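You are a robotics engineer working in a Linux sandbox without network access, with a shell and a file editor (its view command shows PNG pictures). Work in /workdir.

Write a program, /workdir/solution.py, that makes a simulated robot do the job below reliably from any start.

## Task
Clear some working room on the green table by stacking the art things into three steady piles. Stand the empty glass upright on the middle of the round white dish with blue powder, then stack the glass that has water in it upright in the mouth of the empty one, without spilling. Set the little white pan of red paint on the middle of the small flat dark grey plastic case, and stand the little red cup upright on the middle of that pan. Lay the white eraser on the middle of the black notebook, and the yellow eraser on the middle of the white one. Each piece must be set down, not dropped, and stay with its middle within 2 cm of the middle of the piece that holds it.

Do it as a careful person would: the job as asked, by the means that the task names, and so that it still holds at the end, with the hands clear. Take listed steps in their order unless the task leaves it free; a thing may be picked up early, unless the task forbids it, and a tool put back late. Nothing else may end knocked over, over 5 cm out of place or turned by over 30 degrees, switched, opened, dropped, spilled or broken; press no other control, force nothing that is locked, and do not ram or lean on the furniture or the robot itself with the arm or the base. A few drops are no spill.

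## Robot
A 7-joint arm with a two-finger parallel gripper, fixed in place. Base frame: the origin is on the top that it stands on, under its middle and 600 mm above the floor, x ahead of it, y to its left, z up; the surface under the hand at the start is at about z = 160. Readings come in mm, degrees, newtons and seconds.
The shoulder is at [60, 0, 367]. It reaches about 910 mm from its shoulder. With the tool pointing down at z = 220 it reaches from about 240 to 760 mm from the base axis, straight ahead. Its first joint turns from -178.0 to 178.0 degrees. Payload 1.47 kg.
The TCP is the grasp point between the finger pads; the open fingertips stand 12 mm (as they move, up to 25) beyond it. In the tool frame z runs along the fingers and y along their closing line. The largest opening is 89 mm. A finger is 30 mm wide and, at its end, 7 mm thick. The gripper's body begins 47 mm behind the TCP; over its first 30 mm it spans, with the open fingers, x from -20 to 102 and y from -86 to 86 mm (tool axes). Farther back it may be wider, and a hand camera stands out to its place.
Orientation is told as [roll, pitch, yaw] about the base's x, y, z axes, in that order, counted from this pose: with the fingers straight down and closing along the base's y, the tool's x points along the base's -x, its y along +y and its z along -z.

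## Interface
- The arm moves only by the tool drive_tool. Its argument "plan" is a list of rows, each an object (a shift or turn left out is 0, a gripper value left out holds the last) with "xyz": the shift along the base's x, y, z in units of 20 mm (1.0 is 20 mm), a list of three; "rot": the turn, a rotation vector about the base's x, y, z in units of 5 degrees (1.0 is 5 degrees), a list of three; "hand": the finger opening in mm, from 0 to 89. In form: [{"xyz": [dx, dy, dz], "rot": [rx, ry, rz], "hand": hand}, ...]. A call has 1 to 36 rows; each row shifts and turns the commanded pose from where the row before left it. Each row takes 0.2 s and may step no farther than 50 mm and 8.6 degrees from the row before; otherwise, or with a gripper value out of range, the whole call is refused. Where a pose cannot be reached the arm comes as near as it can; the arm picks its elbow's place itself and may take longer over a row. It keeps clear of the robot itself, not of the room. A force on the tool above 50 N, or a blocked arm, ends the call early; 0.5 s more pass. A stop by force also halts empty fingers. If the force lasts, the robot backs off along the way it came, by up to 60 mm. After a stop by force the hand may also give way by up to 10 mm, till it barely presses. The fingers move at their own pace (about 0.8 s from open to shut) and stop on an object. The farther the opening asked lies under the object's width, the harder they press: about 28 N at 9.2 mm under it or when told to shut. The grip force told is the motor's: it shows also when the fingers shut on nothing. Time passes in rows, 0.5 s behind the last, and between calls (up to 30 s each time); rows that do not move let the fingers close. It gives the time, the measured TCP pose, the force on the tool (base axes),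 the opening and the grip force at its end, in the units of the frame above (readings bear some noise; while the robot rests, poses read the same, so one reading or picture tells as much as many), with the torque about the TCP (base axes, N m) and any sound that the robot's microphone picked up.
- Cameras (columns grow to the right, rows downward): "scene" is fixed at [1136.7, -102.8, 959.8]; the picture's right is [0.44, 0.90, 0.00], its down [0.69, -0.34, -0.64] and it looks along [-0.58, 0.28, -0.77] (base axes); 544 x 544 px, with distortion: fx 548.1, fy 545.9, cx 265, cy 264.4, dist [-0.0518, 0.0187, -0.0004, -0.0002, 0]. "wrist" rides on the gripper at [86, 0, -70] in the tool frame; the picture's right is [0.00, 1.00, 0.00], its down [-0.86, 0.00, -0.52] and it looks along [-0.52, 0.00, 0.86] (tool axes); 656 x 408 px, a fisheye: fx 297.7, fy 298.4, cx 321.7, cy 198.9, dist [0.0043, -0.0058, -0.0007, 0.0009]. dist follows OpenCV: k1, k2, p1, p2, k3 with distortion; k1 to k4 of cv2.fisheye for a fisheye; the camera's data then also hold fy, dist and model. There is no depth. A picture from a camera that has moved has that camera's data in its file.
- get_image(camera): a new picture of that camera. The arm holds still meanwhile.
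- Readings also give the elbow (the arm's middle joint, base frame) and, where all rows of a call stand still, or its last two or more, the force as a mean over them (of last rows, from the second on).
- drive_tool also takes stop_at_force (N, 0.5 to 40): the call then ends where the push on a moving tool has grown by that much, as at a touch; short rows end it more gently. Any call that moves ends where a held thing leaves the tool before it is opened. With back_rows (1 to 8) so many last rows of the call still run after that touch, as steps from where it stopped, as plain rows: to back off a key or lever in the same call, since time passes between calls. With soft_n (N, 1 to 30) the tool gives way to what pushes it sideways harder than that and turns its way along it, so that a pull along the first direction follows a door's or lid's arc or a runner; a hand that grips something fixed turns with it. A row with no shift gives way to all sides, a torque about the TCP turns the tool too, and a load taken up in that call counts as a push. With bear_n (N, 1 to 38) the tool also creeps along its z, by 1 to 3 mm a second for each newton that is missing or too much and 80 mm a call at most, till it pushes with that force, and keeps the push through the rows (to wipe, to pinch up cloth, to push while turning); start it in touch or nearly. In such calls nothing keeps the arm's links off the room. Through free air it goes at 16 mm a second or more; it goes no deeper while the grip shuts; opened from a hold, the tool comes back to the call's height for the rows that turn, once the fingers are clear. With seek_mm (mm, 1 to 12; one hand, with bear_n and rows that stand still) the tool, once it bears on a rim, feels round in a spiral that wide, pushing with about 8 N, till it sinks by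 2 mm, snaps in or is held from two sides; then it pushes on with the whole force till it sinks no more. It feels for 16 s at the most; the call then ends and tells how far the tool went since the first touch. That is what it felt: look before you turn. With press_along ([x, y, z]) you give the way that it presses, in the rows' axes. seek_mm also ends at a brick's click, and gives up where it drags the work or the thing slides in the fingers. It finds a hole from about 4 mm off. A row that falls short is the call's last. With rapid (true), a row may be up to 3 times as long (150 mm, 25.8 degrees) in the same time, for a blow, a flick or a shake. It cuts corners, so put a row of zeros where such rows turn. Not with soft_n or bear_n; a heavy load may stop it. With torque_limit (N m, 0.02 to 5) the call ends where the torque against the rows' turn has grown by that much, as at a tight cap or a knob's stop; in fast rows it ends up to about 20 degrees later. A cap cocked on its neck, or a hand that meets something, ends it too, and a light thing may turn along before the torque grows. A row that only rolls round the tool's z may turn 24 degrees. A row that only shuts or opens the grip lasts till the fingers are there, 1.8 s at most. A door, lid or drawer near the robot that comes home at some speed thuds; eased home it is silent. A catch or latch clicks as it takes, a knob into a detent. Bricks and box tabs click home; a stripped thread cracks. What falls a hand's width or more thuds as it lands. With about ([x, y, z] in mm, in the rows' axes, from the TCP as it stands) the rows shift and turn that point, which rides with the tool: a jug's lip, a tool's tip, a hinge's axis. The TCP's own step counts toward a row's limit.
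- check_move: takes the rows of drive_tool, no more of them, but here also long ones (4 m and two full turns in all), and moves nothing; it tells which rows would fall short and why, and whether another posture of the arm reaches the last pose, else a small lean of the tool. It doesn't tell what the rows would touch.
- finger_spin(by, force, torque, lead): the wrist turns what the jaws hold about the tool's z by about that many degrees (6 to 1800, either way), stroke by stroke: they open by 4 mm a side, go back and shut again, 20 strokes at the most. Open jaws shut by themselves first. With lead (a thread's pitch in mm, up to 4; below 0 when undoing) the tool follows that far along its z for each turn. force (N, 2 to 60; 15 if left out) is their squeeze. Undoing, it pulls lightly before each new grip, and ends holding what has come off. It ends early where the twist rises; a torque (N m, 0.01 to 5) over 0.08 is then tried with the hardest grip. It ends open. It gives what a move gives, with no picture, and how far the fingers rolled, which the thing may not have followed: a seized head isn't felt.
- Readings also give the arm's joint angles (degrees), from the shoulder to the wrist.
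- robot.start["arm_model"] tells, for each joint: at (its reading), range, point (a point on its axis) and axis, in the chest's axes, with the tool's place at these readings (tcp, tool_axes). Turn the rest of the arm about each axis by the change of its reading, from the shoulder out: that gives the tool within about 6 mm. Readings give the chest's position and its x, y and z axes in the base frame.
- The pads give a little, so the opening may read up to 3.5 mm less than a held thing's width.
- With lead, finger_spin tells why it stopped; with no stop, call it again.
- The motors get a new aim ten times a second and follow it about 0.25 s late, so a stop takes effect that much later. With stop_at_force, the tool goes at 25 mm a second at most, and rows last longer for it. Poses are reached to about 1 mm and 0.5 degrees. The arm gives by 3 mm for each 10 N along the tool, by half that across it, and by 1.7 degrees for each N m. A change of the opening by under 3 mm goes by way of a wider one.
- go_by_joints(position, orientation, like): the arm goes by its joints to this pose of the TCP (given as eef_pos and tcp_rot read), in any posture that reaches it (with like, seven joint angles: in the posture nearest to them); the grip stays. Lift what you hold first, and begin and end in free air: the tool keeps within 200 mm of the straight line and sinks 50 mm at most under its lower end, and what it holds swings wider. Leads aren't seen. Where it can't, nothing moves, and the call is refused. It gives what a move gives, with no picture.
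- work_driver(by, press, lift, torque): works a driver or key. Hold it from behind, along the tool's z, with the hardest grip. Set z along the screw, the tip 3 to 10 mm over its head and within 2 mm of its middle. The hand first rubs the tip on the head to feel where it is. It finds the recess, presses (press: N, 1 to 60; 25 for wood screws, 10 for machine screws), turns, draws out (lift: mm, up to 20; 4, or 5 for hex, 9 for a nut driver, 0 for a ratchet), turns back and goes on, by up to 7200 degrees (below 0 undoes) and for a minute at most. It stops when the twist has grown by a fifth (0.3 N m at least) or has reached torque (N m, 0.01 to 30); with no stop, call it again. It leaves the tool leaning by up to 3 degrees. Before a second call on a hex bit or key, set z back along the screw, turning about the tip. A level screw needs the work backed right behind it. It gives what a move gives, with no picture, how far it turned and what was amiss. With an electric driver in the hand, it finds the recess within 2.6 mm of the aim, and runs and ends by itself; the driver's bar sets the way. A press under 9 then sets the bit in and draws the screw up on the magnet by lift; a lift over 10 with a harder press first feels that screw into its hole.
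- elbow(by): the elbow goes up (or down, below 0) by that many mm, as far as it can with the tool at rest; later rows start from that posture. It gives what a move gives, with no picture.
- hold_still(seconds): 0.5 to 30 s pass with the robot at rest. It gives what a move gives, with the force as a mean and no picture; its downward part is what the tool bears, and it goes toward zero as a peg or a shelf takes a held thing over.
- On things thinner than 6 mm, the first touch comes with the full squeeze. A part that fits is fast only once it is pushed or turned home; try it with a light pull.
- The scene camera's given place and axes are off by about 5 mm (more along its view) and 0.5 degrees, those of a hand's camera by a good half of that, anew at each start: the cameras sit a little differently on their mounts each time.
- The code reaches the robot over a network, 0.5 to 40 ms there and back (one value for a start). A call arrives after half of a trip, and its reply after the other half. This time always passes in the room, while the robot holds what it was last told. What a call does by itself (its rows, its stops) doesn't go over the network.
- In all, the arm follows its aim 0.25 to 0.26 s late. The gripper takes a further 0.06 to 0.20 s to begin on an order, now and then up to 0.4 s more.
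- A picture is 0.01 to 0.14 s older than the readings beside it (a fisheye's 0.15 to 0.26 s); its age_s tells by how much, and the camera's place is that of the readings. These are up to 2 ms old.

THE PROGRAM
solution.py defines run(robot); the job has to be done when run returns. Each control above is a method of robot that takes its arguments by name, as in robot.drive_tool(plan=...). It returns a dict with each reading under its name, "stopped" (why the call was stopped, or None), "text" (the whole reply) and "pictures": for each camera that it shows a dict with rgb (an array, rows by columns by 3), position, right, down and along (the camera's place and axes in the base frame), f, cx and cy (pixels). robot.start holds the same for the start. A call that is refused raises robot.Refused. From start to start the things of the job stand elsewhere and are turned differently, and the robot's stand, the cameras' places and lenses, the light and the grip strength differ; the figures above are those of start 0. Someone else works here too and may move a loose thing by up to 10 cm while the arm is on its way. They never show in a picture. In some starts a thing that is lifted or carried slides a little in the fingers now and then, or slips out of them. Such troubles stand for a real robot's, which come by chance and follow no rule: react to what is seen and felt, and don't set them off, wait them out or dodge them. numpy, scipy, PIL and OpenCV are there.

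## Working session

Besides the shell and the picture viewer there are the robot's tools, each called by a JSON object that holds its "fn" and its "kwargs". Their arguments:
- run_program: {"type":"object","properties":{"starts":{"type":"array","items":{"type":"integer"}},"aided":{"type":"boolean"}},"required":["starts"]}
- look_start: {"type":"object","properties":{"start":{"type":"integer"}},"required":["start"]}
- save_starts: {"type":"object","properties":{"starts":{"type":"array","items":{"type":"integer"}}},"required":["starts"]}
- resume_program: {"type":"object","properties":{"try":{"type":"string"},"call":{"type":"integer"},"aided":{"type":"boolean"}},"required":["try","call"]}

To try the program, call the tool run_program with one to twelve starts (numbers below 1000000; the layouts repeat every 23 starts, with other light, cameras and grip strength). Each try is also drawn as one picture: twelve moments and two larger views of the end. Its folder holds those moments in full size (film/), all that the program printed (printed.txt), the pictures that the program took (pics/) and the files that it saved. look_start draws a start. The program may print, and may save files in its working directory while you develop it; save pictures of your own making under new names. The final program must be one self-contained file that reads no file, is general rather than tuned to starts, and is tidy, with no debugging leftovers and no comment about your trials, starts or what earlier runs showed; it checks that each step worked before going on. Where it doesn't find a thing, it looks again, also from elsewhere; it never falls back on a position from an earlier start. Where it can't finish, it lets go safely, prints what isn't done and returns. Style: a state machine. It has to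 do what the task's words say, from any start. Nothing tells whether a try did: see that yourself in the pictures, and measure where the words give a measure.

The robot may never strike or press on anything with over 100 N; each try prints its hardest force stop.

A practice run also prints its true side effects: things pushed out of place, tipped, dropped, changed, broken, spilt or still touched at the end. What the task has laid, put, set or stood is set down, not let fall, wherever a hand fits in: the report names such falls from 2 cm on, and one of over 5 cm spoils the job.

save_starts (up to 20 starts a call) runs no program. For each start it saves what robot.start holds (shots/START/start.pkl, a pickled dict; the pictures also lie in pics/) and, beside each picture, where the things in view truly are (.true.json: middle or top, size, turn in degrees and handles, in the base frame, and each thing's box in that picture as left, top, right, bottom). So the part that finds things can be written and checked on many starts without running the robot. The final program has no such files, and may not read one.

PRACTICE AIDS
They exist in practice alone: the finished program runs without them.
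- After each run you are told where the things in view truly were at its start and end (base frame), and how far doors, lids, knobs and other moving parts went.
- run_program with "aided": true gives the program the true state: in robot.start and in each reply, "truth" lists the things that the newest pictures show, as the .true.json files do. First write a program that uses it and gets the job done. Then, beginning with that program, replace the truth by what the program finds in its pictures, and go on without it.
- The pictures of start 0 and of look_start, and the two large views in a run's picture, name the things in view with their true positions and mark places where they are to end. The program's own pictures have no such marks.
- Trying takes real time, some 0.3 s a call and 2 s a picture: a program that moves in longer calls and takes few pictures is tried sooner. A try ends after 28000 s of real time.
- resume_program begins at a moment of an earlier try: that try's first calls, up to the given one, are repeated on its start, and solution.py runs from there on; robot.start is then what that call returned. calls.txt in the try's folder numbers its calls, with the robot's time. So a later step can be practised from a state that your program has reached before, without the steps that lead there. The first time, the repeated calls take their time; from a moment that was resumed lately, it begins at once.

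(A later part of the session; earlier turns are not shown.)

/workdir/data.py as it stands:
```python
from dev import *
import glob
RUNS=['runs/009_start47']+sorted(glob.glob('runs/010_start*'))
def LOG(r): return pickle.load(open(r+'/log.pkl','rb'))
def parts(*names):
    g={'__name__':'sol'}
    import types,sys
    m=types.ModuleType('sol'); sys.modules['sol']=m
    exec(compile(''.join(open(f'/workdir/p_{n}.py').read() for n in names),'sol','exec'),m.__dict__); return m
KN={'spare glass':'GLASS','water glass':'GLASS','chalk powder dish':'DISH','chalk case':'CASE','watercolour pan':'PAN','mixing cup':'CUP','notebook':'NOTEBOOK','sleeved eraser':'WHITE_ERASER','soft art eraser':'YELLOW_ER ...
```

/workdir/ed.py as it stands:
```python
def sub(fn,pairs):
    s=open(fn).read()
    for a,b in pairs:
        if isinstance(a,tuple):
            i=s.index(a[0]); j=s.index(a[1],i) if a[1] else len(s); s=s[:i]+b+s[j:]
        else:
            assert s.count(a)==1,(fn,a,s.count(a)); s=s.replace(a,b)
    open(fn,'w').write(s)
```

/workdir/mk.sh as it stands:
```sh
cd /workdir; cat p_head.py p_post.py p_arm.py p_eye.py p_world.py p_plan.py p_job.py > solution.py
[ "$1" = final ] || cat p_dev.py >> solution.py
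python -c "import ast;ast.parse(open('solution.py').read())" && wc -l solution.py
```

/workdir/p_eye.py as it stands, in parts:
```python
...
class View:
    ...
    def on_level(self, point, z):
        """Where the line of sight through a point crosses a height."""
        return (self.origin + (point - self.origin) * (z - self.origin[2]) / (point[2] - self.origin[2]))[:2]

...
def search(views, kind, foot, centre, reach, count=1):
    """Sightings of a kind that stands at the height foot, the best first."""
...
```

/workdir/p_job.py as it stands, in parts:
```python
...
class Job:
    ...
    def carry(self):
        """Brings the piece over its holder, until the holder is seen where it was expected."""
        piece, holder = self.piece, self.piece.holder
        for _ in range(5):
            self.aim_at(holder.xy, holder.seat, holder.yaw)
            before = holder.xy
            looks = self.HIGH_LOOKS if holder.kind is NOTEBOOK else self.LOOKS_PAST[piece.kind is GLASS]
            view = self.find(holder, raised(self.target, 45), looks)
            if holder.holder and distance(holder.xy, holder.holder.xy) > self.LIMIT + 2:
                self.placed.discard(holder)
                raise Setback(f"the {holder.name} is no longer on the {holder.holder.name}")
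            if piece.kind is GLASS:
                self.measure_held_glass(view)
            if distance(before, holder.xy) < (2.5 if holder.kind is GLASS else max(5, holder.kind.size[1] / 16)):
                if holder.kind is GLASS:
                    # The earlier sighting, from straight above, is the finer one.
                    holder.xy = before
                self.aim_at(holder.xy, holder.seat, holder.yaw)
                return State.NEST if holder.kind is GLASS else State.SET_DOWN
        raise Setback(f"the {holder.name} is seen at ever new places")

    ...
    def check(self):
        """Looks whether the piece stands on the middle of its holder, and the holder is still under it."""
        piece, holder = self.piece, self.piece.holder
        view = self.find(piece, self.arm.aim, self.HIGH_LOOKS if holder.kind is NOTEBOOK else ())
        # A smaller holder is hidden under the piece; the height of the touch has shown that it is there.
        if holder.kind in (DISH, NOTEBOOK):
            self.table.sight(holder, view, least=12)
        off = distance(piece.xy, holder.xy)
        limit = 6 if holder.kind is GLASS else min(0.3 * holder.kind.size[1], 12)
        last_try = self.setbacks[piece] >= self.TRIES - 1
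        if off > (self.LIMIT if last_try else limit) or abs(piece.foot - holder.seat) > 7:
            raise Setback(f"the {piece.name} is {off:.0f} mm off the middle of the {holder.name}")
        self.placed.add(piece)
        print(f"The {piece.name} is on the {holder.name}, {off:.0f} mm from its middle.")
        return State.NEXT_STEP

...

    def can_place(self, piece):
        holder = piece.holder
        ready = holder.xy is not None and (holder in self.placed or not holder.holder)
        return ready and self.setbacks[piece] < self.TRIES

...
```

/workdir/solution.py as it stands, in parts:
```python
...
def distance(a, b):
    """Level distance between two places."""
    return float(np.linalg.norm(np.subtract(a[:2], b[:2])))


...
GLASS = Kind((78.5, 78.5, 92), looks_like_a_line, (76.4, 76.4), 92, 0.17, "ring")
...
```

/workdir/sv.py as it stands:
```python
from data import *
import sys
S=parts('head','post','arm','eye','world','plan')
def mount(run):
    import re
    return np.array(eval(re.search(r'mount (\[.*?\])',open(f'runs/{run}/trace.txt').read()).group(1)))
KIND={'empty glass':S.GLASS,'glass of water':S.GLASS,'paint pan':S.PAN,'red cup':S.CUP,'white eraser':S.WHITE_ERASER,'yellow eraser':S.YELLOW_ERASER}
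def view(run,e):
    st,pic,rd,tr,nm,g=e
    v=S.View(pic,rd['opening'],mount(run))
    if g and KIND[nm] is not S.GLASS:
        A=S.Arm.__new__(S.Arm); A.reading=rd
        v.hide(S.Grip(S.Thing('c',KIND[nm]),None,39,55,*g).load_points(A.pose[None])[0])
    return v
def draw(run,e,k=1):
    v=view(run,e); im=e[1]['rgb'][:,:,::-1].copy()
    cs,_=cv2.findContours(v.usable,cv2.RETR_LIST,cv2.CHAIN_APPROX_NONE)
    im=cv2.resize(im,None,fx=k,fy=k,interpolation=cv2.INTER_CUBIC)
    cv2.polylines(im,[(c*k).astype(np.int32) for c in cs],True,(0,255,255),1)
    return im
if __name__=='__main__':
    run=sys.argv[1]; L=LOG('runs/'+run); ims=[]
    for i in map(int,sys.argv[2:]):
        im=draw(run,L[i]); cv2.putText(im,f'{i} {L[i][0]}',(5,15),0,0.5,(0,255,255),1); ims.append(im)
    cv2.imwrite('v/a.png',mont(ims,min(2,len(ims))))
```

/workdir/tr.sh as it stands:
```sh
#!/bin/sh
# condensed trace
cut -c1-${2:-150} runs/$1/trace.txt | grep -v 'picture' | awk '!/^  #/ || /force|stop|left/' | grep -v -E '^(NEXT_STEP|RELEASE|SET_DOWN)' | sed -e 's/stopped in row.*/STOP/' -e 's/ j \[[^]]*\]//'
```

```bash
cd /workdir; for r in 018_start140 018_start143; do echo == $r; sh tr.sh $r 150 | awk '/APPROACH paint pan/{f=1} /APPROACH white eraser/{f=0} f' | sed -e 's/ F \[[^]]*\]//'; done
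```

```text
== 018_start140
APPROACH paint pan
  sight paint pan True [444.7, -174.7] 160.0 err [1.7, 0.3] scores [0.68]
TAKE paint pan
  plan [444.7, -174.7, 187.7, 3.0, 0.0] w 32 open 48.0 ahead 0 turn 0 room [39.6]
CARRY paint pan
  INJECT drop from 190.4
  #64 drive 156.3 [444.0, -190.6, 221.3] op 23.2  the held thing left the tool 
  SETBACK the paint pan slipped out of the fingers
RECOVER paint pan
APPROACH paint pan
  sight paint pan True [447.5, -191.1] 160.0 err [1.5, -0.1] scores [0.68]
TAKE paint pan
  plan [447.5, -191.1, 187.7, 3.0, 0.0] w 32 open 48.0 ahead 0 turn 0 room [33.2]
CARRY paint pan
  sight grey case True [486.7, -268.2] 160.0 err [1.7, 0.8] scores [0.79]
  #77 drive 182.8 [487.6, -267.7, 199.8] op 32.2 3.0 STOP
  miss 0.1
CHECK paint pan
  sight paint pan True [486.6, -269.7] 172.0 err [0.6, -0.7] scores [0.66]
APPROACH red cup
  sight red cup True [573.2, -218.7] 160.0 err [0.2, 0.3] scores [0.79]
TAKE red cup
  plan [573.2, -218.7, 192.1, -51.0, 0.0] w 39 open 55.0 ahead 0 turn 0 room [19.1]
CARRY red cup
  INJECT drop from 219.9
  #90 drive 211.5 [475.0, -287.4, 257.6] op 30.6  the held thing left the tool 
  SETBACK the red cup slipped out of the fingers
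RECOVER red cup
APPROACH red cup
  sight red cup True [467.0, -293.4] 183.0 err [15.0, 5.6] scores [0.55]
  sight red cup True [465.5, -298.4] 183.0 err [13.5, 0.6] scores [0.55]
TAKE red cup
  plan [465.5, -298.4, 215.1, -18.0, 0.0] w 39 open 55.0 ahead 0 turn 0 room [26.1]
  SETBACK the fingers did not close on the red cup
RECOVER red cup
APPROACH red cup
  sight red cup True [450.9, -299.0] 160.0 err [-1.1, 0.0] scores [0.75]
  sight red cup True [450.9, -301.0] 160.0 err [-1.1, -2.0] scores [0.73]
TAKE red cup
  plan [450.9, -301.0, 194.0, -114.0, 15.0] w 50 open 73.8 ahead 0 turn 90 room [12.6]
  SETBACK the fingers did not close on the red cup
RECOVER red cup
APPROACH red cup
  sight red cup True [451.9, -302.0] 160.0 err [-2.1, -2.0] scores [0.74]
TAKE red cup
  plan [451.9, -302.0, 196.4, 6.0, 30.0] w 39 open 62.8 ahead 0 turn 0 room [12.0]
  TRUTH watercolour pan [486.0, -270.0, 178.0] -> [494.0, -281.0, 177.0] tilt 0
CARRY red cup
  sight paint pan True [496.6, -280.7] 172.0 err [2.6, 0.3] scores [0.63]
  sight paint pan True [496.1, -280.2] 172.0 err [2.1, 0.8] scores [0.65]
  TRUTH watercolour pan [494.0, -281.0, 177.0] -> [494.0, -281.0, 177.0] tilt 5
  #126 drive 299.5 [496.1, -281.0, 219.1] op 36.8 3.0 STOP
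  miss -0.3
  TRUTH watercolour pan [494.0, -281.0, 177.0] -> [494.0, -281.0, 177.0] tilt 0
CHECK red cup
  sight red cup True [496.6, -277.0] 183.0 err [0.6, 0.0] scores [0.69]
== 018_start143
APPROACH paint pan
  sight paint pan True [394.1, 165.3] 160.0 err [1.1, -1.7] scores [0.61]
TAKE paint pan
  plan [394.1, 165.3, 187.7, -30.0, 0.0] w 32 open 48.0 ahead 0 turn 0 room [37.4]
CARRY paint pan
  INJECT drop from 190.5
  TRUTH mixing cup [538.0, 300.0, 170.0] -> [477.0, 311.0, 170.0] tilt 0
  #66 drive 168.8 [576.1, 294.3, 239.2] op 22.9  the held thing left the tool 
  SETBACK the paint pan slipped out of the fingers
RECOVER paint pan
APPROACH paint pan
  sight paint pan False [576.1, 294.3] 160.0 err [30.1, -14.7] scores []
  sight paint pan True [549.6, 309.8] 160.0 err [3.6, 0.8] scores [0.71]
  sight paint pan True [548.6, 309.3] 160.0 err [2.6, 0.3] scores [0.66]
TAKE paint pan
  plan [553.0, 316.0, 190.7, -123.0, 15.0] w 32 open 55.8 ahead 8 turn 0 room [8.0]
CARRY paint pan
  sight grey case True [639.6, 271.3] 160.0 err [1.6, -1.7] scores [0.86]
  #84 drive 214.8 [635.5, 278.0, 204.2] op 32.0 3.0 STOP
  miss 1.5
CHECK paint pan
  sight paint pan True [643.0, 266.6] 172.0 err [1.0, 0.6] scores [0.65]
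APPROACH red cup
  sight red cup True [481.6, 306.3] 160.0 err [4.6, -4.7] scores [0.72]
  sight red cup True [475.6, 310.8] 160.0 err [-1.4, -0.2] scores [0.74]
  sight red cup True [478.6, 309.3] 160.0 err [1.6, -1.7] scores [0.76]
TAKE red cup
  plan [478.6, 309.3, 192.1, 102.0, 0.0] w 39 open 55.0 ahead 0 turn 0 room [36.3]
CARRY red cup
  INJECT drop from 190.4
  #100 drive 251.2 [563.5, 311.5, 245.6] op 30.2  the held thing left the tool 
  SETBACK the red cup slipped out of the fingers
RECOVER red cup
APPROACH red cup
  sight red cup True [568.0, 324.5] 160.0 err [0.0, 0.5] scores [0.81]
  sight red cup True [567.5, 323.5] 160.0 err [-0.5, -0.5] scores [0.8]
TAKE red cup
  plan [567.5, 323.5, 192.1, 12.0, 0.0] w 39 open 55.0 ahead 0 turn 0 room [22.5]
CARRY red cup
  sight paint pan True [644.0, 265.6] 172.0 err [2.0, -0.4] scores [0.64]
  #115 drive 281.7 [643.9, 264.9, 215.1] op 37.5 3.0 STOP
  miss -0.0
CHECK red cup
  sight red cup True [644.4, 265.9] 183.0 err [0.4, 0.9] scores [0.74]
```

```bash
cd /workdir && awk '/APPROACH white eraser/{f=1} f' runs/018_start143/trace.txt | grep -v picture | sed -e 's/ j \[[^]]*\]//' | cut -c1-140 | grep -B12 -A12 'TRUTH chalk\|TRUTH water' | head -70
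```

```text
  #120 drive 296.2 [639.9, 148.5, 247.2] F [0.6, -0.3, 1.0] op 53.2   
  sight white eraser True [641.1, 147.3] 160.0 err [1.1, -1.7] scores [0.85]
TAKE white eraser
  plan [641.1, 151.3, 187.3, 90.0, -15.0] w 60 open 76.0 ahead -4 turn 90 room [18.0]
  #122 drive 299.2 [641.3, 151.1, 246.7] F [0.1, 0.5, 0.8] op 53.2   
  #123 drive 300.4 [641.3, 151.1, 246.6] F [0.0, -0.6, 0.0] op 76.2   
  #124 drive 303.5 [640.9, 153.0, 204.1] F [-0.1, 0.0, -0.2] op 76.2 3.0  
  #125 drive 306.6 [641.4, 151.5, 187.2] F [-0.7, -0.1, 0.1] op 76.2 3.0  
  #126 drive 308.3 [641.5, 151.6, 187.5] F [-0.2, 0.2, -0.7] op 60.1   
  #127 drive 310.0 [642.2, 151.8, 216.6] F [-0.8, -0.5, 0.4] op 60.1   
CARRY white eraser
  INJECT drop from 189.3
  TRUTH watercolour pan [642.0, 266.0, 178.0] -> [647.0, 269.0, 178.0] tilt 0
  TRUTH chalk case [638.0, 273.0, 165.0] -> [646.0, 277.0, 165.0] tilt 0
  TRUTH mixing cup [644.0, 265.0, 193.0] -> [648.0, 267.0, 193.0] tilt 0
  #128 drive 315.0 [582.7, 252.2, 259.8] F [0.1, -0.1, 0.9] op 50.9  the held thing left the tool 
  SETBACK the white eraser slipped out of the fingers
RECOVER white eraser
NEXT_STEP white eraser
APPROACH white eraser
  #129 drive 316.1 [582.7, 252.2, 259.7] F [0.3, 0.5, 0.5] op 40.1   
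  #130 drive 320.9 [584.6, 249.0, 249.7] F [-0.3, 0.1, -0.2] op 40.1   
  sight white eraser True [596.2, 264.7] 160.0 err [0.2, -0.3] scores [0.73]
  #132 drive 323.6 [588.0, 261.6, 247.7] F [0.2, -0.3, 0.2] op 40.1   
  sight white eraser True [596.2, 263.7] 160.0 err [0.2, -1.3] scores [0.73]
TAKE white eraser
```

```bash
cd /workdir && cp p_dev.py p_dev_inject.py && cp p_dev_plain.py p_dev.py && cat > t.py <<'EOF'
import sys
from sv import *
TN={'paint pan':'watercolour pan','red cup':'mixing cup','white eraser':'sleeved eraser','yellow eraser':'soft art eraser'}
res={}
for r in sorted(glob.glob('runs/01[78]_*')):
    run=r[5:]
    for e in LOG(r):
        st,pic,rd,tr,nm,g=e
        if st not in('approach','check') or nm not in TN: continue
        t=[x for x in tr if x['name']==TN[nm]]
        if not t: continue
        k=KIND[nm]; c=np.array(t[0]['centre']); foot=round(c[2]-k.size[2]/2); v=view(run,e)
        sc=[]
        for d in(-24,-12,0,12,24):
            xy=v.on_level(np.r_[c[:2],foot+k.level],foot+d+k.level)
            f=S.search([v],k,foot+d,xy,8); sc.append(f[0].score if f else 0.4)
        res.setdefault((nm,st),[]).append(np.array(sc)-sc[2])
for k,v in res.items():
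    v=np.array(v); print(k,len(v),'mean',v.mean(0).round(2),'max',v.max(0).round(2))
EOF
OMP_NUM_THREADS=1 python t.py
```

```text
('paint pan', 'approach') 23 mean [-0.1 -0.1  0.   0.2  0.2] max [0.  0.  0.  0.2 0.2]
('paint pan', 'check') 15 mean [-0.1 -0.1  0.   0.2  0.1] max [-0.  -0.1  0.   0.2  0.2]
('red cup', 'approach') 25 mean [-0.2 -0.1  0.   0.1 -0.1] max [-0.1 -0.1  0.   0.1  0.1]
('red cup', 'check') 15 mean [-0.2 -0.1  0.   0.1  0. ] max [-0.1 -0.1  0.   0.1  0.1]
('white eraser', 'approach') 21 mean [-0.2 -0.1  0.  -0.1 -0.1] max [0.  0.1 0.  0.  0. ]
('white eraser', 'check') 15 mean [-0.1 -0.   0.  -0.1 -0.1] max [-0.   0.   0.  -0.  -0.1]
('yellow eraser', 'approach') 19 mean [-0.2 -0.1  0.  -0.  -0.1] max [-0.  -0.   0.   0.  -0.1]
('yellow eraser', 'check') 15 mean [-0.1 -0.   0.  -0.1 -0.2] max [-0.   0.   0.  -0.  -0.1]
```

```bash
cd /workdir && cat > t.py <<'EOF'
from ed import sub
sub('p_job.py',[
('distance(holder.xy, holder.holder.xy) > self.LIMIT + 2:','distance(holder.xy, holder.holder.xy) > self.tolerance(holder) + 3:'),
('''is no longer on the {holder.holder.name}")''','''has left the middle of the {holder.holder.name}")'''),
('# The earlier sighting, from straight above, is the finer one.','# This slanting look only confirms the finer one from straight above.'),
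('''        limit = 6 if holder.kind is GLASS else min(0.3 * holder.kind.size[1], 12)
        last_try = self.setbacks[piece] >= self.TRIES - 1
        if off > (self.LIMIT if last_try else limit) or abs(piece.foot - holder.seat) > 7:
''','''        if off > self.tolerance(piece) or abs(piece.foot - holder.seat) > 7:
'''),
('''    def can_place(self, piece):
''','''    # Judging

    def tolerance(self, piece):
        """How far off its holder's middle a piece may stay: little at first, more once the tries run out."""
        if self.setbacks[piece] >= self.TRIES - 1:
            return self.LIMIT
        return 6 if piece.holder.kind is GLASS else min(0.3 * piece.holder.kind.size[1], 12)

    def can_place(self, piece):
'''),
])
import re
for n in 'head post arm eye world plan job'.split():
    s=open(f'p_{n}.py').read().strip('\n')+'\n'
    open(f'p_{n}.py','w').write(s if n=='head' else '\n\n'+s)
EOF
python t.py && sh mk.sh final && (python -m pyflakes solution.py; python -m pycodestyle --max-line-length=120 solution.py) 2>&1 | head; awk 'length>120{print FILENAME": "FNR": "length}' solution.py; grep -n -P '\s+$' solution.py | head; cat > t.py <<'EOF'
import ast,re,collections
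s=open('solution.py').read(); t=ast.parse(s)
words=collections.Counter(re.findall(r'[A-Za-z_]\w*',s))
names=set()
for n in ast.walk(t):
    if isinstance(n,(ast.FunctionDef,ast.ClassDef)): names.add(n.name)
    if isinstance(n,ast.Name) and isinstance(n.ctx,ast.Store): names.add(n.id)
    if isinstance(n,ast.Attribute) and isinstance(n.ctx,ast.Store): names.add(n.attr)
    if isinstance(n,ast.arg): names.add(n.arg)
print([n for n in names if words[n]<2]); print('\n\n\n\n' in s)
for f in ast.walk(t):
    if isinstance(f,ast.FunctionDef):
        st={n.id for n in ast.walk(f) if isinstance(n,ast.Name) and isinstance(n.ctx,ast.Store)}|{a.arg for a in f.args.args}
        ld={n.id for n in ast.walk(f) if isinstance(n,ast.Name) and isinstance(n.ctx,ast.Load)}
        if st-ld-{'_','self'}: print(f.name,st-ld-{'_','self'})
EOF
python t.py; grep -n -i -E 'truth|open\(|pickle|debug|trial |start [0-9]' solution.py; grep -n '#' solution.py
```

```text
1254 solution.py
python3.13: No module named pyflakes
python3.13: No module named pycodestyle
['tell_glasses', 'inspect', 'park', 'next_step', 'nest', 'check', 'put_back', 'give_up', 'release', 'set_down', 'approach', 'take', 'carry', 'recover']
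False
looks_green {'step'}
looks_blue {'step'}
looks_bright_red {'step'}
looks_deep_red {'blueness', 'step'}
looks_yellow {'step'}
looks_white {'blueness'}
looks_black {'blueness', 'step'}
looks_solid {'step'}
looks_like_a_line {'blueness', 'redness'}
83:    # With the upper arm upright and the wrist at this angle, joints 1, 3, 5 and 7 all aim at one point.
189:            # The readings scatter round the commanded pose, so only a part of the miss is believed.
897:    # Places to survey from: distance from the shoulder, bearing from the table's middle, lean.
901:    # Shifts of the hand for further looks at one thing: ahead, aside, up.
904:    # Shifts from which a small piece, or a glass, in the fingers does not hide its holder.
942:    # States
1029:                    # This slanting look only confirms the finer one from straight above.
1047:            # Each move ends a little differently, so the base's offset from the aim is a mean over looks.
1068:        # A smaller holder is hidden under the piece; the height of the touch has shown that it is there.
1124:    # Judging
1137:    # Looking
1193:    # Moving
```

```bash
cd /workdir && cp solution.py v/final_a.py && md5sum solution.py
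```

```text
fbb0705c8c0cb90ece636aa1701bbef6  solution.py
```

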